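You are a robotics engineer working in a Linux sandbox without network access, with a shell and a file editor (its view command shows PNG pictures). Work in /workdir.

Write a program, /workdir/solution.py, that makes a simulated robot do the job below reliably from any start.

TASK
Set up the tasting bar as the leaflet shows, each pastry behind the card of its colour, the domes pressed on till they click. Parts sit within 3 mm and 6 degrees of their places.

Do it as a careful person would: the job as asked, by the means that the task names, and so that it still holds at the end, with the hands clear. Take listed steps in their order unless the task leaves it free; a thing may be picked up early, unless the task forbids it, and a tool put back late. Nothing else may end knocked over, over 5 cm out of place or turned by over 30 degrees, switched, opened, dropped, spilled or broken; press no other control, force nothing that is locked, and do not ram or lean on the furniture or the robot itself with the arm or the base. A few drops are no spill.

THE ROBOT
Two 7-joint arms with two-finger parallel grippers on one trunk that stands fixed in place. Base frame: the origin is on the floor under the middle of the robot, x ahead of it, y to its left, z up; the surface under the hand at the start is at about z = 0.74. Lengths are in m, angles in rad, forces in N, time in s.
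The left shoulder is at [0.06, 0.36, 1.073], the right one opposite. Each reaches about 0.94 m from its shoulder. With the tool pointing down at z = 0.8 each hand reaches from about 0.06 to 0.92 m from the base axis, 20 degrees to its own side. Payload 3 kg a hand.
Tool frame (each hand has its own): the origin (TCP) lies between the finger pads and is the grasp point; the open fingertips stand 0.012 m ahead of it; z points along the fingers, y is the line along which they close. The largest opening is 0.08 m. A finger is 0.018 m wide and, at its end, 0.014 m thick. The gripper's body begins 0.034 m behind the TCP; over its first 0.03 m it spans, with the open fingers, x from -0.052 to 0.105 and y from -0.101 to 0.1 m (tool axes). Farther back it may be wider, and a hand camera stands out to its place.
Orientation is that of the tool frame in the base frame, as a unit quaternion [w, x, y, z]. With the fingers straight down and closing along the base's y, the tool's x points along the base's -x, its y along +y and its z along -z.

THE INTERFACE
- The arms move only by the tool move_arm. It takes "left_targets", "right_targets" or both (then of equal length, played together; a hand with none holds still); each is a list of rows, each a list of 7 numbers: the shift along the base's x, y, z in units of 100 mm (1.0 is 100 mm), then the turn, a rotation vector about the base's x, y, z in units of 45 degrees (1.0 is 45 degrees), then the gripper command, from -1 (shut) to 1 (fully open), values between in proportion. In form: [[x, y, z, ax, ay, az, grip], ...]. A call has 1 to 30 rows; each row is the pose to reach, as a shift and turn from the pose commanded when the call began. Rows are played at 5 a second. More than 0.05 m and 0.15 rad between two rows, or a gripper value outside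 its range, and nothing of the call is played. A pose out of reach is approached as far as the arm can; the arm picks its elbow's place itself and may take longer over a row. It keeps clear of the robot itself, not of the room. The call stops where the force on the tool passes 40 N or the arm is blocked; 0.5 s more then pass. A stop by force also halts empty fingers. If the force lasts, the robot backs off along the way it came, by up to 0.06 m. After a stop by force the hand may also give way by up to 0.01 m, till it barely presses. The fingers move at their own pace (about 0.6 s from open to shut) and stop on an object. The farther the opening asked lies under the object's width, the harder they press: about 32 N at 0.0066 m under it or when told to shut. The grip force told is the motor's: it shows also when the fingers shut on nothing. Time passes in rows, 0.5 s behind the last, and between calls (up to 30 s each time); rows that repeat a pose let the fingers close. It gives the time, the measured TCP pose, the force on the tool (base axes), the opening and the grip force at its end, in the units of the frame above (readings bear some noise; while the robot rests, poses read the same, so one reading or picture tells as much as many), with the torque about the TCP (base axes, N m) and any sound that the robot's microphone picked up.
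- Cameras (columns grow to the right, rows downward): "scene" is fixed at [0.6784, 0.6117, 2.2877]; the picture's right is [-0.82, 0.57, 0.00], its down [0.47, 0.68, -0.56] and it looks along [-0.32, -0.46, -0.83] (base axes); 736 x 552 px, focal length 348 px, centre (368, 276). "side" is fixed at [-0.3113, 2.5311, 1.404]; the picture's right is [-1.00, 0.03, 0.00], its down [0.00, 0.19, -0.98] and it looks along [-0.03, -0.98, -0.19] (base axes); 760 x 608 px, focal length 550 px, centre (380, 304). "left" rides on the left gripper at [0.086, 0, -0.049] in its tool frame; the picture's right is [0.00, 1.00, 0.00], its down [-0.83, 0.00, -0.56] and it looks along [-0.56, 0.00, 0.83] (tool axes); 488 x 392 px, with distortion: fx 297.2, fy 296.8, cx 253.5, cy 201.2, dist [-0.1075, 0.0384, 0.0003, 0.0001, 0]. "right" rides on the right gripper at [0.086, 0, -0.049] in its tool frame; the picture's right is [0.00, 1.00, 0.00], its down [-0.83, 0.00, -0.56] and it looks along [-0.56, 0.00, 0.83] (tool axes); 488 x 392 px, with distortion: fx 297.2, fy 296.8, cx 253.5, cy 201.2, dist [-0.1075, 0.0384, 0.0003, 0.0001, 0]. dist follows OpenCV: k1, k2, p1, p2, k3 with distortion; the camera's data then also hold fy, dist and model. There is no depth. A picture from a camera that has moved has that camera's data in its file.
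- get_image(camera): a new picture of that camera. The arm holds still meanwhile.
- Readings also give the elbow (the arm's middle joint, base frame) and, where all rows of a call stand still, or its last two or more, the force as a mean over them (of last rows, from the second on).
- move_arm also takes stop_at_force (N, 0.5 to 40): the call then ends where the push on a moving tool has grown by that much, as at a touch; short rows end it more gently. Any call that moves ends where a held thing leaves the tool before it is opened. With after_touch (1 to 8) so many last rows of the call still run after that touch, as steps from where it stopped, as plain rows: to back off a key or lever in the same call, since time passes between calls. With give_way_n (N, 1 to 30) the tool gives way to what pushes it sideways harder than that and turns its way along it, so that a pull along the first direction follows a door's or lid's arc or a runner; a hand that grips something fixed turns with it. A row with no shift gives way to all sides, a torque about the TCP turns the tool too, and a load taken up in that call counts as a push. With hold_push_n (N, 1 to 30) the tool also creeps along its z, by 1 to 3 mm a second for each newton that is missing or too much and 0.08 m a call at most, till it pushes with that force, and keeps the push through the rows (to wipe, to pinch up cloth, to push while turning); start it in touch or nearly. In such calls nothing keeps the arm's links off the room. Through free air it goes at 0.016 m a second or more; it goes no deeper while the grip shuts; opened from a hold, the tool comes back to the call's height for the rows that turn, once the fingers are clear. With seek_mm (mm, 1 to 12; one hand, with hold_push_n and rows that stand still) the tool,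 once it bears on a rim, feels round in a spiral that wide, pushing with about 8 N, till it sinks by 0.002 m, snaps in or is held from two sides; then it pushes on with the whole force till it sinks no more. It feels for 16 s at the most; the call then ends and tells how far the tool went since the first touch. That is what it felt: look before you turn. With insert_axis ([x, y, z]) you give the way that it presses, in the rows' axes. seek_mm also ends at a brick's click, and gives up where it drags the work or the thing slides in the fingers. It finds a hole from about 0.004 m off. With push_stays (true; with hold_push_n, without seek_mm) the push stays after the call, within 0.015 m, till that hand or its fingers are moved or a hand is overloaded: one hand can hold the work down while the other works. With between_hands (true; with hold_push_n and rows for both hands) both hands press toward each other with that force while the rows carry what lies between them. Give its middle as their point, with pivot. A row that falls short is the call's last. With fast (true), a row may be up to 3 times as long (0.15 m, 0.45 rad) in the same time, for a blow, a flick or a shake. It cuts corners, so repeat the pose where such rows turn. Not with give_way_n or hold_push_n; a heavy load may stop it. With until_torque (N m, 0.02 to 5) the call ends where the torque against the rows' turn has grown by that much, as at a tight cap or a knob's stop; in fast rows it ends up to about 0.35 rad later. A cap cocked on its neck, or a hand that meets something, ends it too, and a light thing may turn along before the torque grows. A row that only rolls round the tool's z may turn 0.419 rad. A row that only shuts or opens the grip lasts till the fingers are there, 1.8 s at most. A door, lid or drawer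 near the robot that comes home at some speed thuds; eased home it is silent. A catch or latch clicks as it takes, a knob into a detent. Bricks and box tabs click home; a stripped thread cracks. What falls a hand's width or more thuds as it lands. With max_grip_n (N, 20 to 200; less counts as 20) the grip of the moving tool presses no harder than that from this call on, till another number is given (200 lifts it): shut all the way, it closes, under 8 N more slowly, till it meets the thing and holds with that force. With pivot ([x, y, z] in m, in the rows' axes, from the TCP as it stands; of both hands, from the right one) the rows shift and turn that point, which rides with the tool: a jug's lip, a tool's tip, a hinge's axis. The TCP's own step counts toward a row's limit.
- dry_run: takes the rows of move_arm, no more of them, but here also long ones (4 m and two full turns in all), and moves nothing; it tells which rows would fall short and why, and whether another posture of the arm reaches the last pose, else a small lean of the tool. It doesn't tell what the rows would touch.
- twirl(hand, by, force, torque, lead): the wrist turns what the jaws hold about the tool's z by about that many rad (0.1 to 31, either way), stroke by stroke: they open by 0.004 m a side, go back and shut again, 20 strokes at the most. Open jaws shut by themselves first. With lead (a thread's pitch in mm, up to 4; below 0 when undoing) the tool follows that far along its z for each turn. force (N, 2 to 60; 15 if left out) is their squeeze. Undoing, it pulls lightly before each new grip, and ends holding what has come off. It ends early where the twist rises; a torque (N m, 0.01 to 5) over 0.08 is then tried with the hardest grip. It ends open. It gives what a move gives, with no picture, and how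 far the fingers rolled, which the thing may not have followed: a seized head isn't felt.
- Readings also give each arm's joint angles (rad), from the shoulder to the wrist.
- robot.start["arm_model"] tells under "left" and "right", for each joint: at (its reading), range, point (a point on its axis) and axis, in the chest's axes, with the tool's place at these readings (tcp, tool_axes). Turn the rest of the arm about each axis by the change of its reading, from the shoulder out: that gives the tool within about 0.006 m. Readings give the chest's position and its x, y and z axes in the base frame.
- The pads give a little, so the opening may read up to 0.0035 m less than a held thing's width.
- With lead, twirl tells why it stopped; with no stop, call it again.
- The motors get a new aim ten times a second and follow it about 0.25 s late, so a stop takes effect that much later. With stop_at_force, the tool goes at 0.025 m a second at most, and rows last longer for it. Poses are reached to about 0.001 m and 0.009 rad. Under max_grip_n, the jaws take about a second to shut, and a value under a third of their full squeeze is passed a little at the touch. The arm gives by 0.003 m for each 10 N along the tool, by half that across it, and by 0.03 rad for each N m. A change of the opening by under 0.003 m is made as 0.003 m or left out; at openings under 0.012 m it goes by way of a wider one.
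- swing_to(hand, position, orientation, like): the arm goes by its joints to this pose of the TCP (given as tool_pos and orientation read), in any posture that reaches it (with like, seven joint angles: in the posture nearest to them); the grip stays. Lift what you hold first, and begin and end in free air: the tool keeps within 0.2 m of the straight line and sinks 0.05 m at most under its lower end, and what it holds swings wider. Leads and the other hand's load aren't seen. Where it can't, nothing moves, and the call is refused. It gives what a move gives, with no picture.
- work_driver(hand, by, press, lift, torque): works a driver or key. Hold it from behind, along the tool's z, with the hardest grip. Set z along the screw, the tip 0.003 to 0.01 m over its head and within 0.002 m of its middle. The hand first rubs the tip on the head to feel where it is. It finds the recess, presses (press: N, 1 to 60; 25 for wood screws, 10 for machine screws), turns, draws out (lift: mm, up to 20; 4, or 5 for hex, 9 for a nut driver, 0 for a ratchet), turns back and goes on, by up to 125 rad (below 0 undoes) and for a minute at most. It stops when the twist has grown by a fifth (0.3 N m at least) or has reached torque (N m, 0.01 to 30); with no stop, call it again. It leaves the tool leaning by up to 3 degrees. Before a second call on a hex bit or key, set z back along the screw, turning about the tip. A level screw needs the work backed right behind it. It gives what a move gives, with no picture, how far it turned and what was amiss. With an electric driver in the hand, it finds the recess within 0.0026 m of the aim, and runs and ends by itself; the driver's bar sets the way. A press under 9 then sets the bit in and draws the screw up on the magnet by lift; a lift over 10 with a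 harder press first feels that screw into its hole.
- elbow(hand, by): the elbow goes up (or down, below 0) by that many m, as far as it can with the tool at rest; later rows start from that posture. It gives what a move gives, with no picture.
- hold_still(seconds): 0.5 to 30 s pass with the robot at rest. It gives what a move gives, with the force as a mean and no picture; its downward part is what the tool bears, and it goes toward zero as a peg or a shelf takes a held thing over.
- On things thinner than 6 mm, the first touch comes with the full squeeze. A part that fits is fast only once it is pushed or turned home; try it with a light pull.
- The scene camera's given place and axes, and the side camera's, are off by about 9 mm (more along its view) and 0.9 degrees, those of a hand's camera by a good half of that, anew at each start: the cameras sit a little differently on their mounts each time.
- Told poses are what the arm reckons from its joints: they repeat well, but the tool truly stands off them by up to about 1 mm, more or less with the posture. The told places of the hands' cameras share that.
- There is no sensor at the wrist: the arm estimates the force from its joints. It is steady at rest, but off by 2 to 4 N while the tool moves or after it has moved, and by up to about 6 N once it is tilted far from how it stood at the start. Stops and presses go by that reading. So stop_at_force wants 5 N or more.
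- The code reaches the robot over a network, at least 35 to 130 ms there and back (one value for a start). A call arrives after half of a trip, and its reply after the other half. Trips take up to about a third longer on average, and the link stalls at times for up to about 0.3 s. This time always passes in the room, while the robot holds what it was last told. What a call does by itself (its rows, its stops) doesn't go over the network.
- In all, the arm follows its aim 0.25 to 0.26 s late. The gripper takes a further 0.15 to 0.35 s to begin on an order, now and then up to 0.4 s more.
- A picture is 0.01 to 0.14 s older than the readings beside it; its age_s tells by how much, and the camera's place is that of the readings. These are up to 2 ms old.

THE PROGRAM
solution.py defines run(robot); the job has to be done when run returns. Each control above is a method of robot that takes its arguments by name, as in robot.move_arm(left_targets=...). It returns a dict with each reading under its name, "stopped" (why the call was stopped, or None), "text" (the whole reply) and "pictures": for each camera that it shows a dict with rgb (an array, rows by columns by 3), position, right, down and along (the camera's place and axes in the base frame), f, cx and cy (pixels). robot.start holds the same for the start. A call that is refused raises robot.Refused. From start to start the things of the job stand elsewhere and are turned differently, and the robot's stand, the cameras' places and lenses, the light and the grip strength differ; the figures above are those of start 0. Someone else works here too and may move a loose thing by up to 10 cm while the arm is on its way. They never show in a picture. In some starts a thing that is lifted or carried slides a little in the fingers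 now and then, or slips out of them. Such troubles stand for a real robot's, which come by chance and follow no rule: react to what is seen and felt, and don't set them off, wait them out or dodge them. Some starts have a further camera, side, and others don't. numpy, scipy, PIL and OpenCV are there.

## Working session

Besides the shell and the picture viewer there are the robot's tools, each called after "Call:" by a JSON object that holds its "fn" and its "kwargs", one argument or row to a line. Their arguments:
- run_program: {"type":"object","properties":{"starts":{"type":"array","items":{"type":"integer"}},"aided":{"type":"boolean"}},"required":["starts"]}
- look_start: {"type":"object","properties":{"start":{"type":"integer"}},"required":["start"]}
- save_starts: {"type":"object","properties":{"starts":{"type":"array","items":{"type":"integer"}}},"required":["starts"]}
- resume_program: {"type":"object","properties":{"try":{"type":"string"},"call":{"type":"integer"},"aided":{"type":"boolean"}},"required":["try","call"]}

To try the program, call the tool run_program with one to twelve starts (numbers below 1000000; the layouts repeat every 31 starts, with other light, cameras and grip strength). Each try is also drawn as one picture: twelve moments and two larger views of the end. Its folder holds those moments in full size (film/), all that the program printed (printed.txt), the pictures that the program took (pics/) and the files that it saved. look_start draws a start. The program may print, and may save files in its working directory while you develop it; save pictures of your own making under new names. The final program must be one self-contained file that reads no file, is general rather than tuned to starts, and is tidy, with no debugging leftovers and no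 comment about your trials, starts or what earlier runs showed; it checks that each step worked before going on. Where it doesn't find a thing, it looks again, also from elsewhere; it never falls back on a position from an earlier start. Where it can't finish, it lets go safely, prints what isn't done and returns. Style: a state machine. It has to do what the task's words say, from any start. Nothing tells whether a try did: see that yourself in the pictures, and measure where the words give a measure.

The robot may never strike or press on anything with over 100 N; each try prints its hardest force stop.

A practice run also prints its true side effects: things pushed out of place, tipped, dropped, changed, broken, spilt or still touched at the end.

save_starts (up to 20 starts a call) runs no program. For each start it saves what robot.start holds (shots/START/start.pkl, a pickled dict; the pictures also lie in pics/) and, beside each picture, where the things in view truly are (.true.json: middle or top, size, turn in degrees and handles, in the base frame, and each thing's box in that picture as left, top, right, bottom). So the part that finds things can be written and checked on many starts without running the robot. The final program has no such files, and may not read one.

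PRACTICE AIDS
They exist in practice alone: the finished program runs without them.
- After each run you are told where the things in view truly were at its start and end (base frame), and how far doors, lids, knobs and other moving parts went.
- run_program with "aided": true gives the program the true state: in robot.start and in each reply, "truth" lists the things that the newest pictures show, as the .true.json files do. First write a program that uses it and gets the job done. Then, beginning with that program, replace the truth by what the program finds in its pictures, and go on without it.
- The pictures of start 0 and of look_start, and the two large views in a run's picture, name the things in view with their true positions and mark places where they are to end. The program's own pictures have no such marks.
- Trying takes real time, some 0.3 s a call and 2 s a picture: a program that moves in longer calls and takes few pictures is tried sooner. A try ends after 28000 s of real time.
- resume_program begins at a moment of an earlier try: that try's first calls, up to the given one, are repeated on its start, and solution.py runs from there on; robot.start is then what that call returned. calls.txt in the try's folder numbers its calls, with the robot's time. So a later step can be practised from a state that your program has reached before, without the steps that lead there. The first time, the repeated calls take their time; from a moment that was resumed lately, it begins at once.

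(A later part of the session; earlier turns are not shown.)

```bash
cd /workdir && cat dev/src/00_head* dev/src/02_parts* dev/src/05_arm*
```

```text
"""Sets up the tasting bar: cups, pastries, domes, cards, toothpick pot, rods and sign, in the leaflet's order.

The hand cameras are calibrated on the finger pads and the board. Parts are spotted by colour and measured by
fitting their outlines; a planner picks the hand, the grip and a clear path; a state machine does and checks each step.
"""
import copy
import itertools
import math
from collections import Counter, namedtuple
from enum import Enum, auto

import cv2
import numpy as np
from scipy.optimize import least_squares
from scipy.spatial.transform import Rotation

DEG = math.pi / 180
UP = np.array([0.0, 0.0, 1.0])
TOOL_DOWN = np.diag([-1.0, 1.0, -1.0])


# ---------------------------------------------------------------- geometry (metres, radians)

def unit(v):
    v = np.asarray(v, float)
    return v / np.maximum(np.linalg.norm(v, axis=-1, keepdims=True), 1e-12)


def wrap(angle, period=2 * math.pi):
    return (angle + period / 2) % period - period / 2


def turn(rotation_vector):
    return cv2.Rodrigues(np.array(rotation_vector, float))[0]


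def corners(x, y, z):
    return np.array(list(itertools.product(x, y, z)), float)


class Frame:
    """A place and three axes. Calling it takes points from its own axes to those it is given in."""

    def __init__(self, origin, axes=np.eye(3)):
        self.origin, self.axes = np.array(origin, float), axes

    def __call__(self, points):
        return np.asarray(points, float) @ self.axes.T + self.origin

    def __matmul__(self, other):
        return Frame(self(other.origin), self.axes @ other.axes)

    def local(self, points):
        return (np.asarray(points, float) - self.origin) @ self.axes

    def inverse(self):
        return Frame(-self.origin @ self.axes, self.axes.T)

    def moved(self, change):
        """This frame after a shift and a turn (six numbers) in its own axes."""
        return self @ Frame(change[:3], turn(change[3:]))

    @property
    def yaw(self):
        return math.atan2(self.axes[1, 0], self.axes[0, 0])

    @property
    def tilt(self):
        return math.acos(np.clip(self.axes[2, 2], -1, 1))


def upright(place, yaw=0.0):
    return Frame(place, turn(yaw * UP))


def like(frame, other):
    """The frame, or the one turned half round its z, whichever points more like the other."""
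    return frame if frame.axes[:, 0] @ other.axes[:, 0] >= 0 else frame.moved((0, 0, 0, 0, 0, math.pi))


def apart(a, b):
    """The distance of two places as seen from above."""
    return math.hypot(a[0] - b[0], a[1] - b[1])


def pose_at(point, yaw, pitch=0.0, roll=0.0):
    """A tool pose. Yaw counts whole turns; pitch leans the tool about its closing axis, camera side up."""
    return np.array([point[0], point[1], point[2], yaw, pitch, roll], float)


def tool_axes(poses):
    return Rotation.from_euler('ZYX', np.asarray(poses)[..., 3:]).as_matrix() @ TOOL_DOWN


def tool_frame(pose):
    return Frame(pose[:3], tool_axes(pose))


def tool_pose(frame, near_yaw):
    yaw, pitch, roll = Rotation.from_matrix(frame.axes @ TOOL_DOWN).as_euler('ZYX')
    return pose_at(frame.origin, near_yaw + wrap(yaw - near_yaw), pitch, roll)


def raised(poses, by):
    return poses + np.array([0, 0, by, 0, 0, 0])


# ---------------------------------------------------------------- the table and the board

TABLE_Z = 0.74
WORK_X, WORK_Y = (0.22, 1.02), (-0.74, 0.78)

# The board's x runs from left to right as its front shows it, its y from the front to the back.
BOARD_HALF, BOARD_TOP = (0.2, 0.0725), 0.03
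WELL_X, WELL_Y = (-0.145, -0.067, 0.011, 0.089), -0.0005
SLOT_Y = -0.0525
POT_WELL_X = 0.165
HOLE_X, HOLE_Y = (-0.1, 0.1), 0.0545
FLAVOURS = ('green', 'yellow', 'purple', 'brown')       # from left to right, as the leaflet shows them


class Solid:
    """An upright box with rounded corners in its frame; without half widths it is a cylinder."""

    def __init__(self, frame, half, radius, low, high):
        self.frame, self.half, self.radius, self.low, self.high = frame, half, radius, low, high
        angle = np.arange(12) * math.pi / 6
        ring = radius * np.c_[np.cos(angle), np.sin(angle), 0 * angle]
        box = corners({-half[0], half[0]}, {-half[1], half[1]}, (low, high))
        self.hull = frame((box[:, None] + ring).reshape(-1, 3))
        self.bounds = self.hull.min(axis=0), self.hull.max(axis=0)

    def distance(self, points):
        p = self.frame.local(points)
        x, y = np.abs(p[..., 0]) - self.half[0], np.abs(p[..., 1]) - self.half[1]
        side = np.hypot(np.maximum(x, 0), np.maximum(y, 0)) + np.minimum(np.maximum(x, y), 0) - self.radius
        end = np.maximum(self.low - p[..., 2], p[..., 2] - self.high)
        return np.hypot(np.maximum(side, 0), np.maximum(end, 0)) + np.minimum(np.maximum(side, end), 0)


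# ---------------------------------------------------------------- the arms

ROWS_A_SECOND, MOST_ROWS = 5, 30
FULL_OPENING = 0.08
PLAIN_POSTURE = [-0.32, -0.4, 0.0, 2.3, 0.0, 1.45, -0.32]


class Link:
    """The connection to the robot; keeps the newest readings and the sounds heard."""

    def __init__(self, robot):
        self.robot, self.readings, self.sounds = robot, robot.start, []

    def call(self, control, **arguments):
        reply = getattr(self.robot, control)(**arguments)
        if 'left_tool_pos' in reply:
            self.readings = reply
        if reply.get('heard'):
            self.sounds.append(str(reply['heard']))
        return reply


class Arm:
    """One arm with its gripper and its hand camera."""

    def __init__(self, link, name):
        self.link, self.name = link, name
        self.side = 1.0 if name == 'left' else -1.0
        start = link.robot.start
        model = start['arm_model'][name]
        self.shoulder = np.array(start['chest position']) + model['point'][0]
        self.yaw_range = model['range'][6]
        self.yaw, self.asked_opening, self.camera = 0.0, FULL_OPENING, None
        self.park = pose_at((0.42, 0.48 * self.side, 1.12), 0.0, 15 * DEG)

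    def read(self, what):
        return np.array(self.link.readings[f'{self.name}_{what}'], float)

    @property
    def tool(self):
        return Frame(self.read('tool_pos'), Rotation.from_quat(np.roll(self.read('orientation'), -1)).as_matrix())

    @property
    def pose(self):
        return tool_pose(self.tool, self.yaw)

    @property
    def opening(self):
        return float(self.read('grip_width'))

    @property
    def push(self):
        """The upward force on the tool."""
        return float(self.read('ft_force')[2])

    @property
    def squeeze(self):
        return float(self.read('grasp_force'))

    @property
    def twist(self):
        """The roll of the upper arm, which creeps away from zero as the hand goes round the table."""
        return abs(self.read('joint angles')[2])

    def swing_home(self):
        """Goes by the joints to the parking pose, in the arm's plain posture."""
        x, y, z, w = Rotation.from_matrix(tool_axes(self.park)).as_quat()
        try:
            self.link.call('swing_to', hand=self.name, position=self.park[:3].tolist(), orientation=[w, x, y, z], like=PLAIN_POSTURE)
            self.yaw = self.park[3]
        except self.link.robot.Refused as refusal:
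            print('The arm could not be parked:', refusal)

    def rows(self, shifts, turns, openings=None):
        openings = np.full(len(shifts), self.asked_opening) if openings is None else np.array(openings)
        grips = np.clip(2 * openings / FULL_OPENING - 1, -1, 1)
        return {f'{self.name}_targets': np.c_[shifts * 10, turns / (45 * DEG), grips].tolist()}

    def rows_to(self, poses):
        tool = self.tool
        turns = Rotation.from_matrix(tool_axes(poses) @ tool.axes.T).as_rotvec()
        past_half_turn = np.abs(turns[:, 2] - (poses[:, 3] - self.pose[3])) > math.pi
        turns[past_half_turn] -= 2 * math.pi * unit(turns[past_half_turn])
        return self.rows(poses[:, :3] - tool.origin, turns)

    def play(self, poses, **options):
        """Plays these poses, one a row. Returns whether the arm got through them all."""
        calls = max(len(poses) / MOST_ROWS, np.ptp(np.array(poses)[:, 3]) / (130 * DEG))
        for part in np.array_split(np.array(poses), math.ceil(calls)):
            reply = self.link.call('move_arm', **self.rows_to(part), **options)
            self.yaw = min(part[:, 3], key=lambda yaw: abs(wrap(yaw - self.pose[3])))
            if reply['stopped'] or 'out of reach' in reply['text']:
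                return False
        return True

    def move(self, *waypoints, speed=0.18):
        """Goes through the waypoints in straight lines and comes to rest. Returns whether it got there."""
        poses = spaced([self.pose, *waypoints], speed / ROWS_A_SECOND, 0.125)
        return self.play(poses + [poses[-1]])

    def rise(self, by, speed=0.1):
        return self.move(raised(self.pose, by), speed=speed)

    def lower(self, goal, force, step=0.004):
        """Goes down to the goal until it is there or touches something; returns the height left.

        The force is estimated and may jump in free air, so a touch counts when it repeats at the same height.
        """
        last_stop = math.inf
        while True:
            height = self.pose[2] - goal[2]
            heights = np.linspace(height, 0, max(1, math.ceil(height / step)) + 1)[1:]
            arrived = self.play([raised(goal, z) for z in heights], stop_at_force=force)
            height = self.pose[2] - goal[2]
            if arrived or height < 0.0012 or height > last_stop - 0.001:
                return height
            last_stop, goal = height, raised(self.pose, -height)

    def nudge(self, shift, **options):
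        """Shifts the commanded pose, also while the tool presses on something."""
        shifts = np.outer([0.5, 1, 1], shift)
        return self.link.call('move_arm', **self.rows(shifts, 0 * shifts), **options)

    def set_opening(self, opening, **options):
        self.asked_opening = opening
        self.nudge(np.zeros(3), **options)

    def cradle(self, openings, sink):
        """Takes the fingers through these openings, one a row, while the tool sinks a little."""
        shifts = np.outer(np.minimum(np.arange(1, len(openings) + 1) / 2, 1), -sink * UP)
        self.asked_opening = openings[-1]
        self.link.call('move_arm', **self.rows(shifts, 0 * shifts, openings))

    def can_follow(self, waypoints):
        """Asks the robot whether the arm can go through these waypoints from where it is."""
        poses = [a + (b - a) * t for a, b in itertools.pairwise([self.pose, *waypoints])
                 for t in np.linspace(0, 1, math.ceil(abs(b[3] - a[3]) / (45 * DEG) + 1e-9) + 1)[1:]]
        try:
            return 'fall short' not in self.link.call('dry_run', **self.rows_to(np.array(poses)))['text']
        except self.link.robot.Refused:
            return False

    def look(self):
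        picture = self.link.call('get_image', camera=self.name)['pictures'][self.name]
        self.camera = self.camera or Camera(picture, self.tool)
        return View(picture, self.camera, self.opening)


def spaced(waypoints, shift_step, turn_step):
    """Poses along the waypoints, at most one step apart, with a soft start and stop on each leg."""
    poses = []
    for a, b in itertools.pairwise(waypoints):
        steps = max(np.linalg.norm(b[:3] - a[:3]) / shift_step, np.linalg.norm(b[3:] - a[3:]) / turn_step)
        weights = np.ones(1) if steps < 0.5 else np.r_[0.5, np.ones(math.ceil(steps - 1 + 1e-9)), 0.5]
        if steps > 0.01 or not poses:
            poses += [a + (b - a) * t for t in np.cumsum(weights) / weights.sum()]
    return poses
```

```bash
cd /workdir && cat dev/src/25_looks*
```

```text
# ---------------------------------------------------------------- the loose parts
# Tints are (log red/green, log green/blue, log lightness) against the table top.

PASTRY_TINTS = {'green': (-0.35, 0.35, -0.29), 'yellow': (0.05, 0.51, 0.0),
                'purple': (0.18, -0.58, -0.24), 'brown': (0.18, 0.07, -0.68)}
GLAZE_TINT = (0.22, 0.34, -0.27)
OFF_TEAL = np.array([1.0, -0.6, -0.4])
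OFF_CARD = {'green': (1, -0.8, 0), 'yellow': (-0.3, -0.3, 1), 'purple': (0, 1, -0.8), 'brown': LIGHTER}
FLAVOUR_TESTS = {
    'green': lambda view: (view.red < -0.17) & (view.yellow > 0.15),
    'yellow': lambda view: (view.yellow > 0.42) & (np.abs(view.red - 0.04) < 0.12),
    'purple': lambda view: (view.yellow < -0.22) & (view.red > 0.0),
    'brown': lambda view: (view.red > 0.08) & (np.abs(view.yellow - 0.06) < 0.1) & (view.light < -0.45)}


def tint_colour(tint):
    log = np.array([tint[0], 0.0, -tint[1]])
    return np.exp(log - log.mean() + tint[2])


def is_white(view):
    return (view.red < -0.035) & (view.yellow < -0.03) & (view.red > -0.2) & (view.light > -0.6)


def is_teal(view):
    return (view.red < -0.25) & (view.yellow < 0.08)


def is_black(view):
    return (view.light < -0.68) & (view.red < 0.07) | (view.light < -0.95) & (view.red < 0.15)


def is_brass(view):
    return (view.yellow > 0.25) & (view.red > -0.08) & (view.red < 0.15) & (view.light < -0.15)


def is_glaze(view):
    return (view.red > 0.13) & (view.yellow > 0.2) & (view.yellow < 0.5)


def is_dark_spot(view):
    return (view.light < cv2.blur(view.light, (31, 31)) - 0.15) & (view.red > 0.0) & (np.abs(view.yellow - 0.12) < 0.18)


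def is_lying_brown(view):
    return (view.red - view.yellow > 0.07) & (view.red > 0.1) & (view.yellow > -0.08) & (view.light < -0.4)


def is_lying_black(view):
    return (view.light < -0.45) & (view.red < -0.07) & (view.yellow < -0.08)


def closed(mask, size=13):
    """The mask without specks, and with gaps like those of lettering filled."""
    mask = cv2.morphologyEx(mask.astype(np.uint8), cv2.MORPH_OPEN, np.ones((2, 2)))
    return cv2.morphologyEx(mask, cv2.MORPH_CLOSE, cv2.getStructuringElement(cv2.MORPH_ELLIPSE, (size, size))) > 0


def is_busy(view):
    return np.abs(view.light - cv2.blur(view.light, (13, 13))) > 0.1


def is_wood(view):
    return (view.red > -0.05) & (view.yellow > -0.06) & (view.light > -1.0)


# A grip: the opening to come with, the width that is held, the height of the fingertips over the part's lowest
# point, the tool's yaw to the part, the grasp point's shift from the middle along the tool's x, a cost, and the
# pitches of the tool that may be used, in degrees.
PITCHES = (0, 10, -10, 20, -20, 28, 35, 42, 48, -42, -48)
Grip = namedtuple('Grip', 'opening width tips yaw shift cost pitches', defaults=(0.0, 0.0, 0.0, PITCHES))

# A rest is a way to stand or lie on a level: the turn away from upright, and the grips that take the part from there.
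Rest = namedtuple('Rest', 'turn grips')
UPRIGHT, TOP_AHEAD, FACE_UP, UPSIDE_DOWN = (0, 0, 0), (0, math.pi / 2, 0), (math.pi / 2, 0, 0), (0, math.pi, 0)
SKIM = 0.0012           # fingertips just over the level


def lying_grips(width, tips, places):
    """Grips across a round part that lies; the places are measured from its middle toward its top, the best first."""
    return [Grip(width + room, width, tips, yaw, -place * math.cos(yaw), 2.0 * rank + cost)
            for rank, place in enumerate(places) for yaw in (0.0, math.pi) for room, cost in ((0.02, 0.0), (0.01, 3.0))]


# A mark tells a part's top from its bottom: points that pass a colour test, and the way they face, if only one.
Mark = namedtuple('Mark', 'test points normal', defaults=[(0, 0, 0)])


class Part:
    """A loose part of the bar. Its frame stands in the middle of its underside."""
    name = ''
    half, radius, height = (0.0, 0.0), 0.0, 0.0
    stands_at = 0.0         # its underside over the table where it is laid out
    seated_at = 0.0         # its underside over the table in its place on the board
    sunk = 0.0              # how deep it sits in that place
    drop = 0.0              # how far over that place it has to be let go
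    yaw_step = 0.0          # of the search; 0 for round parts
    rests = ()              # upright first; each of the others is a step farther from it
    mark = None
    probes = ()             # shifts along its x at which other edges may be taken for its ends
    leans = ()              # turns about its x at which it may be propped up and look as if it lay flat
    play = 0.0              # how far off its place it may seem when it is in
    grip_force = 200.0
    is_soft = False         # a soft part is held between fingers that only just touch it
    stands_free = True      # it stays upright when it is set down on a level
    flip_cost = 0.0         # of setting it down with its back to the front

    def __init__(self, flavour=None):
        self.flavour = flavour
        self.frame = None   # None while it isn't known where it is
        self.seat = None    # its place on the board, once it is there
        self.offset = None  # from the middle of that place, as last seen
        self.is_askew = False   # it has to be stood up on the table before it can be gripped well

    def __str__(self):
        return f'{self.flavour} {self.name}' if self.flavour else self.name

    def solids(self, frame):
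        return [Solid(frame, self.half, self.radius, 0.0, self.height)]

    def middle(self, frame):
        return frame((0, 0, self.height / 2))

    def lowest(self, frame):
        return min(solid.bounds[0][2] for solid in self.solids(frame))

    def extent(self, rest):
        """Half its size along the level's axes when it rests like this."""
        return np.abs(turn(rest.turn)) @ (*np.add(self.half, self.radius), self.height / 2)

    def resting(self, rest):
        """Its frame when it rests like this with its middle over the origin."""
        return Frame(self.extent(rest)[2] * UP, turn(rest.turn)) @ Frame(-self.height / 2 * UP)

    def rest_at(self, frame):
        """The rest that is most like this frame."""
        def upward(axes):
            x, y, z = axes[2]
            return np.array([abs(x), abs(y), z] if self.yaw_step else [math.hypot(x, y), z])

        return max(self.rests, key=lambda rest: upward(turn(rest.turn)) @ upward(frame.axes))

    def like(self, frame, other):
        """Of the frames in which the part looks the same as in this one, the one turned most like the other."""
        if self.yaw_step:
            return like(frame, other)
        x, y, _ = other.axes[:, 0] @ frame.axes
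        return frame.moved((0, 0, 0, 0, 0, math.atan2(y, x)))

    def turned_over(self, frame):
        return frame.moved((0, 0, self.height, 0, math.pi, 0))

    def has_colour(self, view):
        return self.patches()[0].test(view)

    def resting_patches(self, rest):
        x, y, z = self.extent(rest)
        radius = self.radius * (rest.turn != TOP_AHEAD)
        return self.patches() if rest.turn == UPRIGHT else [Patch(self.has_colour, z, (x - radius, y - radius), radius, 0.01)]

    def patches(self):
        """What shows of it from above when it stands upright."""
        raise NotImplementedError

    def outline(self, eye):
        raise NotImplementedError

    def held_outline(self, eye):
        return self.outline(eye)

    def lying_outline(self, eye):
        return self.outline(eye)

    def sunk_outline(self, eye):
        """What shows of the outline where the part sits in a well, a slot or a holder."""
        outline = self.outline(eye)
        return outline[outline[:, 2] > self.sunk]


class Cup(Part):
    name, radius, height, seated_at, sunk = 'cup', 0.026, 0.02, 0.022, 0.008
    rests, grip_force = [Rest(UPRIGHT, [Grip(0.068, 0.051, 0.011)])], 20.0
    BODY = revolved([(0.0238, 0), (0.0258, 0.003), (0.0258, 0.02)])

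    def patches(self):
        return [Patch(is_white, 0.02, (0, 0), 0.026, 0.01)]

    def outline(self, eye):
        return self.rim_outline(eye) if unit(eye)[2] > 0.93 else silhouette(self.BODY, eye, 80, OFF_WHITE)

    @staticmethod
    def rim_outline(eye):
        return np.vstack([edge_ring((0, 0, 0.0197), 0.026, 48, OFF_WHITE), edge_ring((0, 0, 0.0197), 0.0233, 48, -OFF_WHITE)])


class Pastry(Part):
    name, radius, height, stands_at, seated_at, sunk = 'pastry', 0.0195, 0.0244, 0.004, 0.027, 0.015
    drop, play, grip_force, is_soft = 0.006, 0.003, 20.0, True
    rests = [Rest(UPRIGHT, [Grip(0.056, 0.0365, 0.011), Grip(0.046, 0.0365, 0.011, cost=1.0)]),
             Rest(TOP_AHEAD, lying_grips(0.0365, 0.004, (0.008, 0.0))),
             Rest(UPSIDE_DOWN, [Grip(0.054, 0.0365, 0.003)])]
    mark = Mark(is_glaze, revolved([(0.005, height)], 8), UP)
    CENTRING = Rest(UPRIGHT, [Grip(0.052, 0.0382, 0.0165)])     # over the rim of its cup
    BODY = revolved([(0.0165, 0), (0.0191, 0.0042), (0.0191, 0.0202), (0.0143, 0.0244)])

    def patches(self):
        dough = FLAVOUR_TESTS[self.flavour]
        return [Patch(is_glaze, 0.024, (0, 0), 0.008, 0.008),
                Patch(lambda view: dough(view) | is_glaze(view), 0.022, (0, 0), 0.019, 0.008),
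                Patch(lambda view: ~dough(view), 0.024, (0, 0), 0.009, 0.008)]

    def has_colour(self, view):
        return FLAVOUR_TESTS[self.flavour](view) | is_glaze(view) & (cv2.blur(1.0 * FLAVOUR_TESTS[self.flavour](view), (35, 35)) > 0.3)

    def outline(self, eye, stretch=(1.0, 1.0, 1.0)):
        dough = tint_colour(PASTRY_TINTS[self.flavour])
        glaze = edge_ring((0, 0, self.height), 0.009, 50, unit(dough - tint_colour(GLAZE_TINT)))
        glaze[:, :3] *= stretch
        body = silhouette(self.BODY * stretch, eye, 50, unit(dough.mean() - dough))
        return np.vstack([glaze, body]) if unit(eye - self.height * UP)[2] > 0.2 else body

    def held_outline(self, eye):
        return self.outline(eye, (1.0, 0.94, 1.03))


class Dome(Part):
    name, radius, height, seated_at, sunk = 'dome', 0.0295, 0.04, 0.038, 0.005
    rests = [Rest(UPRIGHT, [Grip(0.04, 0.0145, 0.029)])]
    KNOB = revolved([(0.0074, 0.03), (0.0074, 0.039), (0.0065, 0.04)])

    def solids(self, frame):
        return [Solid(frame, self.half, self.radius, 0.0, 0.025), Solid(frame, self.half, 0.0075, 0.025, self.height)]

    def patches(self):
        return [Patch(is_teal, 0.035, (0, 0), 0.008, 0.008)]

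    def outline(self, eye):
        knob = silhouette(self.KNOB, eye, 60, OFF_TEAL)
        return knob[(knob[:, 2] > 0.0301) | (knob[:, 3:5] @ unit(eye[:2]) < 0.3 * np.linalg.norm(knob[:, 3:5], axis=1))]


class Card(Part):
    name, half, height, stands_at, seated_at, sunk = 'card', (0.025, 0.0015), 0.036, 0.0105, 0.018, 0.012
    yaw_step, play, grip_force, stands_free, flip_cost = 10 * DEG, 0.003, 20.0, False, 20.0
    rests = [Rest(UPRIGHT, [Grip(0.064, 0.05, 0.0155, 90 * DEG)]),
             Rest(FACE_UP, [Grip(0.062, 0.05, SKIM, -90 * DEG, -0.014, pitches=(56, 63, 70))]
                  + [Grip(width + 0.012, width, SKIM, yaw * DEG, cost=1.0) for width, yaw in ((0.05, 90), (0.05, -90), (0.036, 0), (0.036, 180))])]
    mark = Mark(is_busy, corners(np.linspace(-0.012, 0.012, 12), [0], (0.024, 0.026, 0.028)))
    leans = (-45 * DEG, 45 * DEG)
    SHEET = corners((-0.025, 0.025), (-0.0015, 0.0015), (0, 0.036))
    LETTERING = (0.0191, 0.0306)

    def patches(self):
        test = is_dark_spot if self.flavour == 'brown' else FLAVOUR_TESTS[self.flavour]
        return [Patch(test, 0.032, (0.023, 0), 0.003, 0.012)]

    def has_colour(self, view):
        return closed((is_lying_brown if self.flavour == 'brown' else FLAVOUR_TESTS[self.flavour])(view), 25)

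    def outline(self, eye):
        """Its edges, but not beside the lettering, which would be taken for them; and the foot and top of the lettering."""
        edges = silhouette(self.SHEET, eye, 120, np.array(OFF_CARD[self.flavour]))
        edges = edges[np.abs(edges[:, 2] - np.mean(self.LETTERING)) > 0.0075]
        x, off_letters = (0.01, LIGHTER) if self.flavour == 'yellow' else (0.017, -LIGHTER)
        y = math.copysign(self.half[1], eye[1])
        lines = [edge_line((-x, y, z), (x, y, z), side * UP, 25, off_letters, 3.0) for side, z in zip((-1, 1), self.LETTERING)]
        return np.vstack([edges] + lines * bool(abs(unit(eye - self.height * UP)[1]) > 0.25))


class Pot(Part):
    name, radius, height, seated_at, sunk = 'toothpick pot', 0.017, 0.066, 0.016, 0.014
    rests = [Rest(UPRIGHT, [Grip(0.056, 0.033, 0.031)]),
             Rest(TOP_AHEAD, lying_grips(0.033, SKIM, (0.005, -0.012))),
             Rest(UPSIDE_DOWN, [Grip(0.056, 0.033, 0.025)])]
    mark = Mark(lambda view: is_brass(view) & ~is_busy(view), revolved([(0.008, 0.006)], 8))
    BODY = revolved([(0.0153, 0), (0.0168, 0.002), (0.0168, 0.046)])

    def patches(self):
        return [Patch(is_brass, z, (0, 0), 0.016, 0.01) for z in (0.018, 0.034)]

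    def has_colour(self, view):
        return closed((view.yellow - view.red > 0.13) & (view.red > -0.1))

    def outline(self, eye, redder=0.0):
        return silhouette(self.BODY, eye, 80, np.array([redder, -1.0 - redder, 1.0]))

    def held_outline(self, eye):
        outline = self.outline(eye, 0.6)
        return outline[outline[:, 2] < 0.0455]

    def sunk_outline(self, eye):
        outline = self.outline(eye, 1.2)
        return outline[outline[:, 2] > self.sunk]


class Rod(Part):
    name, radius, height, stands_at, seated_at, sunk = 'rod', 0.008, 0.131, 0.008, 0.014, 0.016
    rests = [Rest(UPRIGHT, [Grip(0.04, 0.015, 0.093)]), Rest(TOP_AHEAD, lying_grips(0.015, SKIM, (0.035, 0.046, 0.02, 0.0, -0.025)))]
    SHAFT = revolved([(0.0077, 0.017), (0.0077, 0.1185)])
    FOOT = revolved([(0.0037, 0), (0.0047, 0.001), (0.0047, 0.017)])

    def solids(self, frame):
        return [Solid(frame, self.half, 0.0047, 0.0, self.height), Solid(frame, self.half, self.radius, 0.017, 0.119)]

    def patches(self):
        return [Patch(is_black, z, (0, 0), 0.007, 0.008) for z in (0.03, 0.065, 0.1)]

    def has_colour(self, view):
        return is_lying_black(view)

    def outline(self, eye):
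        return silhouette(self.SHAFT, eye, 120, LIGHTER)

    def lying_outline(self, eye):
        pin = silhouette(self.FOOT, eye, 40, LIGHTER)
        return np.vstack([self.outline(eye), pin[pin[:, 2] < 0.012]])

    def held_outline(self, eye):
        shaft, pin = silhouette(self.SHAFT, eye, 240, LIGHTER), silhouette(self.FOOT, eye, 50, LIGHTER)
        return np.vstack([shaft[(shaft[:, 2] < 0.03) & (np.abs(shaft[:, 5]) < 0.4)], pin[pin[:, 2] < 0.01]])


class Sign(Part):
    name, half, height, seated_at, sunk, yaw_step = 'sign', (0.12, 0.009), 0.045, 0.133, 0.012, 4 * DEG
    rests = [Rest(UPRIGHT, [Grip(opening, 0.018, tips, shift=shift, cost=cost + 20 * shift)
                            for opening, tips, cost in ((0.04, 0.025, 0.0), (0.028, 0.029, 2.0), (0.026, 0.033, 9.0))
                            for shift in (0.046, 0.055, 0.064, 0.073)]),
             Rest(TOP_AHEAD, [Grip(0.04, 0.018, 0.208, math.pi, -0.006)]),
             Rest(FACE_UP, [Grip(0.064, 0.045, SKIM, yaw, shift, cost) for yaw in (0, math.pi)
                            for shift, cost in ((-0.095, 0.0), (0.0, 3.0))]),
             Rest(UPSIDE_DOWN, [Grip(0.04, 0.018, 0.018, yaw, -0.102) for yaw in (0, math.pi)])]
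    mark = Mark(is_busy, corners((-0.102, -0.1, -0.098, 0.098, 0.1, 0.102), [0], [0]), -UP)
    probes = (-0.006, -0.004, -0.002, 0.002, 0.004, 0.006)
    BLOCK = corners((-0.12, 0.12), (-0.009, 0.009), (0, 0.045))

    def patches(self):
        return [Patch(is_teal, 0.04, (0.12, 0.009), 0, 0.015)]

    def has_colour(self, view):
        return closed(is_teal(view))

    def outline(self, eye):
        brinks = [edge_line((x, -0.007, self.height), (x, 0.007, self.height), unit((x, 0, 0)), 12, OFF_TEAL)
                  for x in (-0.12, 0.12) if eye[0] / x > 1 and eye[2] > 2 * self.height]
        return np.vstack([silhouette(self.BLOCK, eye, 240, OFF_TEAL), *brinks])

    def sunk_outline(self, eye):
        return self.outline(eye)


class Seat:
    """A place on the board, and the places that have to be filled before it."""
    cost = 0.0

    def __init__(self, kind, x, y, flavour=None, needs=()):
        self.kind, self.flavour, self.needs = kind, flavour, needs
        self.frame = upright((x, y, kind.seated_at))
        self.depth = kind.sunk - kind.drop      # how far the part is brought in before it is let go

    def __str__(self):
        return str(self.kind(self.flavour))

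    def takes(self, part):
        return isinstance(part, self.kind) and part.flavour == self.flavour

    def release_frame(self, board):
        return board @ self.frame @ Frame(self.kind.drop * UP)


class Spot:
    """A place off the board where a part can be set down for a while."""

    def __init__(self, frame, depth=0.0, cost=0.0):
        self.frame, self.depth, self.cost = frame, depth, cost

    def release_frame(self, board):
        return self.frame


def list_seats():
    """The places in the order of the leaflet's steps."""
    cups = [Seat(Cup, x, WELL_Y) for x in WELL_X]
    pastries = [Seat(Pastry, x, WELL_Y, flavour, [cup]) for x, flavour, cup in zip(WELL_X, FLAVOURS, cups)]
    domes = [Seat(Dome, x, WELL_Y, needs=[pastry]) for x, pastry in zip(WELL_X, pastries)]
    cards = [Seat(Card, x, SLOT_Y, flavour) for x, flavour in zip(WELL_X, FLAVOURS)]
    rods = [Seat(Rod, x, HOLE_Y) for x in HOLE_X]
    return cups + pastries + domes + cards + [Seat(Pot, POT_WELL_X, WELL_Y)] + rods + [Seat(Sign, 0.0, HOLE_Y, needs=rods)]
```

```bash
cd /workdir && cat dev/src/30_scene*
```

```text
# ---------------------------------------------------------------- where everything is

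Holder = namedtuple('Holder', 'kind margin half_width height')
HOLDERS = (Holder(Pastry, 0.045, 0.036, 0.009), Holder(Card, 0.045, 0.016, 0.023), Holder(Rod, 0.022, 0.018, 0.025))
LEAST_MERIT, SURE_SHARE = 0.3, 0.7
SEAT_TOLERANCE = 0.004
LEDGES = corners((-0.186, 0.186), (-0.046, 0.046), [BOARD_TOP])
LEVEL = 5 * DEG         # a part that leans more than this is not standing


class Scene:
    """What is known about the things on the table."""

    def __init__(self):
        self.board = self.leaflet = None
        self.holders = {}
        self.seats = list_seats()
        self.parts = ([Sign(), Pot()] + [Cup() for _ in WELL_X] + [Pastry(flavour) for flavour in FLAVOURS]
                      + [Dome() for _ in WELL_X] + [Rod() for _ in HOLE_X] + [Card(flavour) for flavour in FLAVOURS])
        self.trodden = []       # places where things have stood, which are surely on the table
        self.mistaken = []      # (part, place) where a closer look did not find it

    # ---- the board

    def move_board(self, frame):
        self.board = frame
        for part in self.parts:
            if part.seat:
                self.put(part, part.seat, part.offset)

    def put(self, part, seat, offset):
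        part.seat, part.frame, part.offset = seat, self.board @ seat.frame, offset

    def is_filled(self, seat):
        return any(part.seat is seat for part in self.parts)

    def is_covered(self, seat):
        return any(seat in part.seat.needs for part in self.parts if part.seat)

    def below(self, part):
        """The seats that such a part is put on top of."""
        return {seat for own in self.seats if own.takes(part) for need in own.needs for seat in (need, *need.needs)}

    def open_seats(self):
        return [seat for seat in self.seats if not self.is_filled(seat) and all(map(self.is_filled, seat.needs))]

    def on_board(self, place):
        return bool(np.all(np.abs(self.board.local(place)[:2]) < BOARD_HALF))

    def measure_board(self, view, board, seat, load):
        """Fits the board to one view, most exactly at this seat; the load's solids hide a part of it."""
        view = view.without([*load, *self.part_solids()])
        return fit_body([view], board_outline, board, (0.002, 0.002, 0, 0, 0, 0.004), about=board @ seat.frame)

    def centre_on_cup(self, view, board, seat):
        """The board shifted so that this seat lies in the middle of its cup, which has some play in its well."""
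        nominal = upright(board((*seat.frame.origin[:2], Cup.seated_at)))
        fit = fit_body([view], Cup.rim_outline, nominal, (0.001, 0.001, 0, 0, 0, 0), (6, 3, 2))
        shift = fit.frame.origin - nominal.origin
        return Frame(shift) @ board if fit.share > 0.45 and fit.count > 25 and np.linalg.norm(shift) < 0.0025 else board

    def find_in_seat(self, view, board, part, seat):
        """The fit of a part in its seat, and how far it is off the middle; for a pastry, off the middle of its cup."""
        fit = self.measure(part, [view], board @ seat.frame)
        if isinstance(part, Pastry):
            board = self.centre_on_cup(view.without(part.solids(fit.frame)), board, seat)
        return fit, fit.frame.origin - board(seat.frame.origin)

    def find_board_again(self, views):
        views = [view.without(self.part_solids()) for view in views]
        guesses = [self.board] + [like(found, self.board) for found in [spot_board(views)] if found]
        fits = [fit_body(views, board_outline, guess, (0.01, 0.01, 0, 0, 0, 0.05), (6, 3, 2)) for guess in guesses]
        self.move_board(max(fits, key=lambda fit: fit.count).frame)

    # ---- what is in the way

    def furniture(self):
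        """The board, the leaflet with its stand, and the tray, rack and stand that the parts are laid out in."""
        solids = [Solid(self.board, BOARD_HALF, 0.0, 0.0, BOARD_TOP), *self.holders.values()] if self.board else []
        if self.leaflet:
            sheet = self.leaflet.moved((0, 0, 0.004, -LEAFLET_LEAN, 0, 0)).moved((0, 0.05, 0, 0, 0, 0))
            solids.append(Solid(sheet, (LEAFLET_HALF, 0.05), 0.002, 0.0, LEAFLET_LENGTH))
        return solids

    def part_solids(self, but=None):
        return [solid for part in self.parts if part.frame and part is not but for solid in part.solids(part.frame)]

    def solids(self, but=None):
        return self.furniture() + self.part_solids(but)

    def lacking(self, parts):
        """The scene as it would be without these parts."""
        scene = copy.copy(self)
        scene.parts = [part for part in self.parts if part not in parts]
        return scene

    def note_holders(self):
        """Infers each holder from the parts that stand in it."""
        for holder in HOLDERS:
            places = [part.frame.origin for part in self.parts if isinstance(part, holder.kind) and part.frame
                      and abs(part.frame.origin[2] - TABLE_Z - part.stands_at) < 0.001]
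            old = self.holders.get(holder)
            if len(places) > 1 and (old is None or old.distance(np.array(places)).max() > 0):
                a, b = max(itertools.combinations(places, 2), key=lambda pair: apart(*pair))
                frame = upright((*(a + b)[:2] / 2, TABLE_Z), math.atan2(b[1] - a[1], b[0] - a[0]))
                self.holders[holder] = Solid(frame, (apart(a, b) / 2 + holder.margin, holder.half_width), 0.0, 0.0, holder.height)

    def fallback_spots(self, part):
        """Where the part can be put back: where it is now, or elsewhere on the table."""
        home = [Spot(part.frame, part.sunk * is_sunk(part.frame))]
        others = self.free_spots(part, part.rest_at(part.frame), 3)[:6]
        return others + home if part.is_askew or self.on_board(part.frame.origin) else home + others

    def free_spots(self, part, rest, count=8):
        """Spots for this rest on the table, among the places where things have stood, as far from all else as can be.

        A small part may also go on a corner of the board, where a leaning hand has room below it.
        """
        hull = cv2.convexHull(np.array(self.trodden, np.float32)[:, :2].copy())
        grid = np.array([p for p in corners(np.arange(*WORK_X, 0.02), np.arange(*WORK_Y, 0.02), [TABLE_Z])
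                         if cv2.pointPolygonTest(hull, (p[0], p[1]), False) > 0 and apart(p, (0, 0)) < 0.75])
        size, others = max(part.extent(rest)[:2]), self.part_solids(but=part)
        room = np.min([solid.distance(grid + 0.008 * UP) for solid in self.furniture() + others], axis=0) - size
        places = []
        while len(places) < count and room.max() > 0.035:
            best = grid[np.argmax(room)]
            places.append((Frame(best), 100 * max(0.0, 0.13 - room.max())))
            room[np.linalg.norm(grid - best, axis=1) < 0.07] = 0.0
        places += [(self.board @ Frame(ledge), 8.0) for ledge in LEDGES
                   if size < 0.026 and all(solid.distance(self.board(ledge + 0.01 * UP)) > size for solid in others)]
        yaws = np.arange(4) * 90 * DEG if rest.turn in (TOP_AHEAD, FACE_UP) else np.arange(4 if part.yaw_step else 1) * 45 * DEG
        return [Spot(place @ upright((0, 0, 0), yaw) @ part.resting(rest), cost=cost) for place, cost in places for yaw in yaws]

    # ---- finding parts

    def clear_of(self, view, part, frame):
        """The view without the other things that stand between the camera and a part at this frame."""
        points = np.unique(np.vstack([solid.hull for solid in part.solids(frame)]), axis=0)
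        rays = points[:, None] + unit(view.place - points)[:, None] * np.arange(0, 0.12, 0.006)[:, None]
        low, high = rays.min(axis=(0, 1)), rays.max(axis=(0, 1))
        others = self.lacking([other for other in self.parts if isinstance(other, Dome) or other.seat in self.below(part)])
        gaps = {solid: solid.distance(rays) for solid in others.solids(but=part)
                if np.all(solid.bounds[0] < high) and np.all(solid.bounds[1] > low)}
        return view.without([solid for solid, gap in gaps.items() if np.any(gap[gap[:, 0] > 0.002] < 0)])

    def measure(self, part, views, frame, reaches=(8, 4, 2), may_turn=True, rise=0.0, lean=0.0):
        """Fits a part near this frame to the nearest views that show it, with this slack in height and lean."""
        line = frame(corners(np.array([0, -0.7, 0.7]) * part.half[0], [0], [0.6 * part.height]))
        near = sorted((view for view in views if view.inside(view.project(line)).any()),
                      key=lambda view: np.linalg.norm(view.place - line[0]))
        near = [self.clear_of(view, part, frame) for view in near[:4]]
        if not near:
            return Fit(frame, 0.0, 0, 0)
        slack = (0.01, 0.01, rise, lean, lean, may_turn * (10 * DEG if frame.tilt > 45 * DEG else part.yaw_step))
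        shape = part.sunk_outline if is_sunk(frame) else part.lying_outline if frame.tilt > 45 * DEG else part.outline
        fit = fit_body(near, shape, frame, slack, reaches, Frame(part.middle(frame)))
        starts = [fit.frame @ Frame((shift, 0, 0)) for shift in part.probes if fit.share > LEAST_MERIT]
        return max([fit] + [fit_body(near, shape, start, slack, (3, 2), Frame(part.middle(start))) for start in starts],
                   key=lambda fit: fit.count)

    def could_stand(self, part, frame):
        """Whether the part could be at this frame: not inside the board, and clear of the other known things."""
        if self.on_board(part.middle(frame)) and part.middle(frame)[2] < TABLE_Z + BOARD_TOP:
            return False
        if is_sunk(frame) and self.furniture()[0].distance(frame.origin) < 0 and not any(
                apart(self.board(seat.frame.origin), frame.origin) < 0.012 for seat in self.seats):
            return False
        others = self.lacking([other for other in self.parts if other.seat in self.below(part)]).part_solids(but=part)
        if self.leaflet:
            others.append(Solid(self.leaflet.moved((0, 0.2, 0, 0, 0, 0)), (LEAFLET_HALF, 0.2), 0.0, 0.0, 1.0))
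        return all(solid.distance(part.middle(frame)) > min(0.6 * part.radius + 0.002, 0.4 * part.height) for solid in others)

    def is_borne(self, part, frame):
        """Whether a part at this frame reaches down to the table or touches something else."""
        points = np.vstack([solid.hull for solid in part.solids(frame)])
        points = np.vstack([points.mean(axis=0) + scale * (points - points.mean(axis=0)) for scale in (0.4, 0.7, 1.0)])
        height = part.lowest(frame) - TABLE_Z
        return -0.006 < height and (height < 0.005 or any(solid.distance(points).min() < 0.005 for solid in self.solids(but=part)))

    def candidates(self, part, views, level, window=None):
        """Where such parts may stand on this level: (merit, frame), best first."""
        found = []
        for score, frame in spot(views, part.patches(), level, window, 0.002, part.yaw_step, 0.15, 8):
            if self.could_stand(part, frame) and (window or self.on_board(frame.origin) == (level > TABLE_Z + 0.012)):
                fit = self.measure(part, views, frame)
                if fit.count > 12:
                    trust = 1.0 if window else self.trust(part, views, frame)
                    found.append((fit.share * math.sqrt(score) * trust, like(fit.frame, FACING_ROBOT)))
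        return sorted(found, key=lambda entry: -entry[0])

    def measure_fallen(self, part, views, frame):
        """Fits a part that rests about at this frame, either way up; flat, unless it fits clearly better leaning on something."""
        def best_fit(start):
            middle = Frame(part.height / 2 * UP)
            props = [Frame(0.01 * UP) @ start @ middle.moved((0, 0, 0, lean, 0, 0)) @ middle.inverse() for lean in part.leans]
            fits = [self.measure(part, views, start, (12, 6, 3, 2))]
            fits += [self.measure(part, views, guess, (16, 12, 8, 4, 2), True, 0.01, 15 * DEG) for guess in [start] + props]
            return max((fit._replace(share=fit.share - 0.08 * (abs(part.lowest(fit.frame) - part.lowest(frame)) > 1e-5)) for fit in fits),
                       key=lambda fit: fit.share)

        ways_up = [best_fit(frame)]
        if len(part.rests) > 1 and ways_up[0].share > LEAST_MERIT:
            ways_up.append(best_fit(part.turned_over(ways_up[0].frame)))
        return max(ways_up, key=lambda fit: fit.share + mark_evidence(views, part.mark, fit.frame))

    def fallen_candidates(self, part, views):
        """Where such parts may lie or lean: (merit, frame)."""
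        found, bare = [], [view.without(self.part_solids()) for view in views]
        for rest, height in itertools.product(part.rests, (0.0, 0.02, BOARD_TOP, 0.055)):
            yaw_step = part.yaw_step or (rest.turn == TOP_AHEAD) * 6 * DEG
            for _, place in spot(bare, part.resting_patches(rest), TABLE_Z + height, None, 0.003, yaw_step, 0.2, 4):
                frame, share, *_ = self.measure_fallen(part, views, place @ part.resting(rest))
                if share > 0.55 and self.is_borne(part, frame) and self.could_stand(part, frame):
                    found.append((share * colour_fill(bare, part, frame) * self.trust(part, views, frame), frame))
        return found

    def trust(self, part, views, frame):
        """From 0 to 1: how little speaks against a part at this frame, far from where it was known to be."""
        place = part.middle(frame)
        doubts = sum(str(other) == str(part) and apart(old, place) < 0.02 for other, old in self.mistaken)
        return on_table(views, upright((*place[:2], TABLE_Z))) * min(1.0, 1 + mark_evidence(views, part.mark, frame)) * 0.7 ** doubts

    def find_near(self, part, views, frame, reach):
        """The frame of the part if it stands within reach of this frame and on its level, else None."""
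        fit = self.measure(part, views, frame)
        if fit.share > SURE_SHARE and fit.count > 25 and apart(fit.frame.origin, frame.origin) < 0.005:
            return fit.frame
        if frame.tilt > LEVEL:
            fit = self.measure(part, views, frame, (20, 12, 6, 3, 2))
            return fit.frame if fit.share > 0.5 and fit.count > 20 and apart(fit.frame.origin, frame.origin) < reach else None
        found = self.candidates(part, views, frame.origin[2], (frame.origin, reach + part.radius + max(part.half) + 0.02))
        found = [(merit / (1 + apart(at.origin, frame.origin) / 0.05), at) for merit, at in found
                 if merit > LEAST_MERIT and apart(at.origin, frame.origin) < reach]
        return like(max(found, key=lambda entry: entry[0])[1], frame) if found else None

    def review(self, views):
        """Measures the known parts again and forgets those that are not there any more."""
        for part in self.parts:
            if part.seat and not self.is_covered(part.seat):
                fit = self.measure(part, views, part.frame, (4, 2))
                if fit.share < 0.25 or apart(fit.frame.origin, part.frame.origin) > 2 * SEAT_TOLERANCE:
                    part.seat = part.frame = None
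            elif part.frame and not part.seat:
                part.frame = self.find_near(part, views, part.frame, 0.015)

    def find_missing(self, views, everywhere):
        """Looks for every part whose place isn't known: where such parts are laid out, or on every level."""
        for _, group in itertools.groupby([part for part in self.parts if not part.frame], key=str):
            group = list(group)
            first = group[0]
            heights = {first.stands_at: 1.0}
            if everywhere:
                heights = dict.fromkeys([0.0, BOARD_TOP, first.seated_at + first.sunk] + [first.seated_at] * (first.name != 'dome'), 0.9) | heights
            found = [(merit * weight, frame) for height, weight in heights.items()
                     for merit, frame in self.candidates(first, views, TABLE_Z + height)]
            if everywhere:
                found += [(0.8 * merit, frame) for merit, frame in self.fallen_candidates(first, views)]
            for merit, frame in sorted(found, key=lambda entry: -entry[0]):
                if group and merit > LEAST_MERIT and self.could_stand(group[0], frame):
                    self.note_found(group.pop(0), frame)
        self.note_holders()

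    def note_found(self, part, frame):
        part.frame = frame = upright(frame.origin, frame.yaw) if frame.tilt < LEVEL else frame
        part.is_askew = frame.tilt > LEVEL or is_sunk(frame) and self.on_board(frame.origin)
        self.trodden.append(part.middle(frame))
        for seat in self.open_seats():
            offset = frame.origin - self.board(seat.frame.origin)
            if seat.takes(part) and frame.tilt < LEVEL and abs(offset[2]) < 0.002 and apart(offset, (0, 0)) < SEAT_TOLERANCE + part.play:
                self.put(part, seat, offset)


FACING_ROBOT = upright((0, 0, 0), -90 * DEG)


def is_sunk(frame):
    """Whether a part at this frame stands in a holder or in the board rather than on a level."""
    height = frame.origin[2] - TABLE_Z
    return frame.tilt < LEVEL and height > 0.006 and abs(height - BOARD_TOP) > 0.001


def colour_fill(views, part, frame):
    """From 0 to 1: how well the part's colour fills this frame in the nearest views; 0 if it is seen only once."""
    points = part.solids(frame)[-1].hull
    points = np.vstack([points.mean(axis=0) + scale * (points - points.mean(axis=0)) for scale in (0.3, 0.6, 0.8)])
    fills = []
    for view in sorted(views, key=lambda view: np.linalg.norm(view.place - frame.origin)):
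        pixels = view.project(points)
        if len(fills) < 5 and view.sees(pixels).mean() > 0.4:
            fills.append(sample(part.has_colour(view).astype(np.float32), pixels[view.sees(pixels)]).mean())
    return float(np.clip(2 * np.mean(fills) - 0.8, 0, 1)) if len(fills) > 1 else 0.0


def mark_evidence(views, mark, frame):
    """How clearly the views show the mark of a part at this frame; below zero if they show that it isn't there."""
    votes, weights = 0.0, 1e-9
    for view in views if mark else ():
        eye, pixels = frame.local(view.place), view.project(frame(mark.points))
        if view.sees(pixels).all() and (not np.any(mark.normal) or unit(eye) @ mark.normal > 0.25):
            votes += (sample(mark.test(view).astype(np.float32), pixels).mean() - 0.35) / (eye @ eye)
            weights += 1 / (eye @ eye)
    return votes / weights


def on_table(views, frame):
    """From 0 to 1: how surely this place is seen from several sides with wood, not the floor, round it."""
    ring = frame(edge_ring((0, 0, 0), 0.06, 24, LIGHTER)[:, :3])
    votes = [sample(is_wood(view).astype(np.float32), pixels)[view.sees(pixels)]
             for view in views for pixels in [view.project(ring)]]
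    sides = sum(len(vote) > 12 for vote in votes)
    return min(1.0, np.concatenate(votes).mean() / 0.65) * (1.0 if sides > 1 else 0.8) if sides else 0.0


def measure_held(view, part, held, least_share):
    """Fits a part in the fingers; it may have slid up or down since it was last seen at `held`.

    A flat part may also lean or be turned a little; that is believed if more than the least share fits.
    """
    def fit(down):
        slack = (0.0003 if down else 0.0007, 0.0003, 0.0015 if down else 0.0, 0, DEG + 0.2 * part.yaw_step, 0.1 * part.yaw_step)
        return fit_body([view], part.held_outline, Frame(-down * UP) @ before, slack, (4, 2) if down else (7, 4, 2), about=level)

    before, level = view.tool @ held, upright(view.tool.origin, tool_pose(view.tool, 0.0)[3])
    stayed = fit(0.0)
    slid = max((fit(0.003 * steps) for steps in (-2, -1, 1, 2, 3, 4, 5, 6, 7, 8)), key=lambda fit: fit.share)
    if slid.share > max(0.6, stayed.share + 0.2) and slid.count > 20:
        return slid._replace(frame=Frame((slid.frame.origin - before.origin) * UP) @ before)
    return stayed if part.yaw_step and stayed.share > least_share else stayed._replace(frame=before)
```

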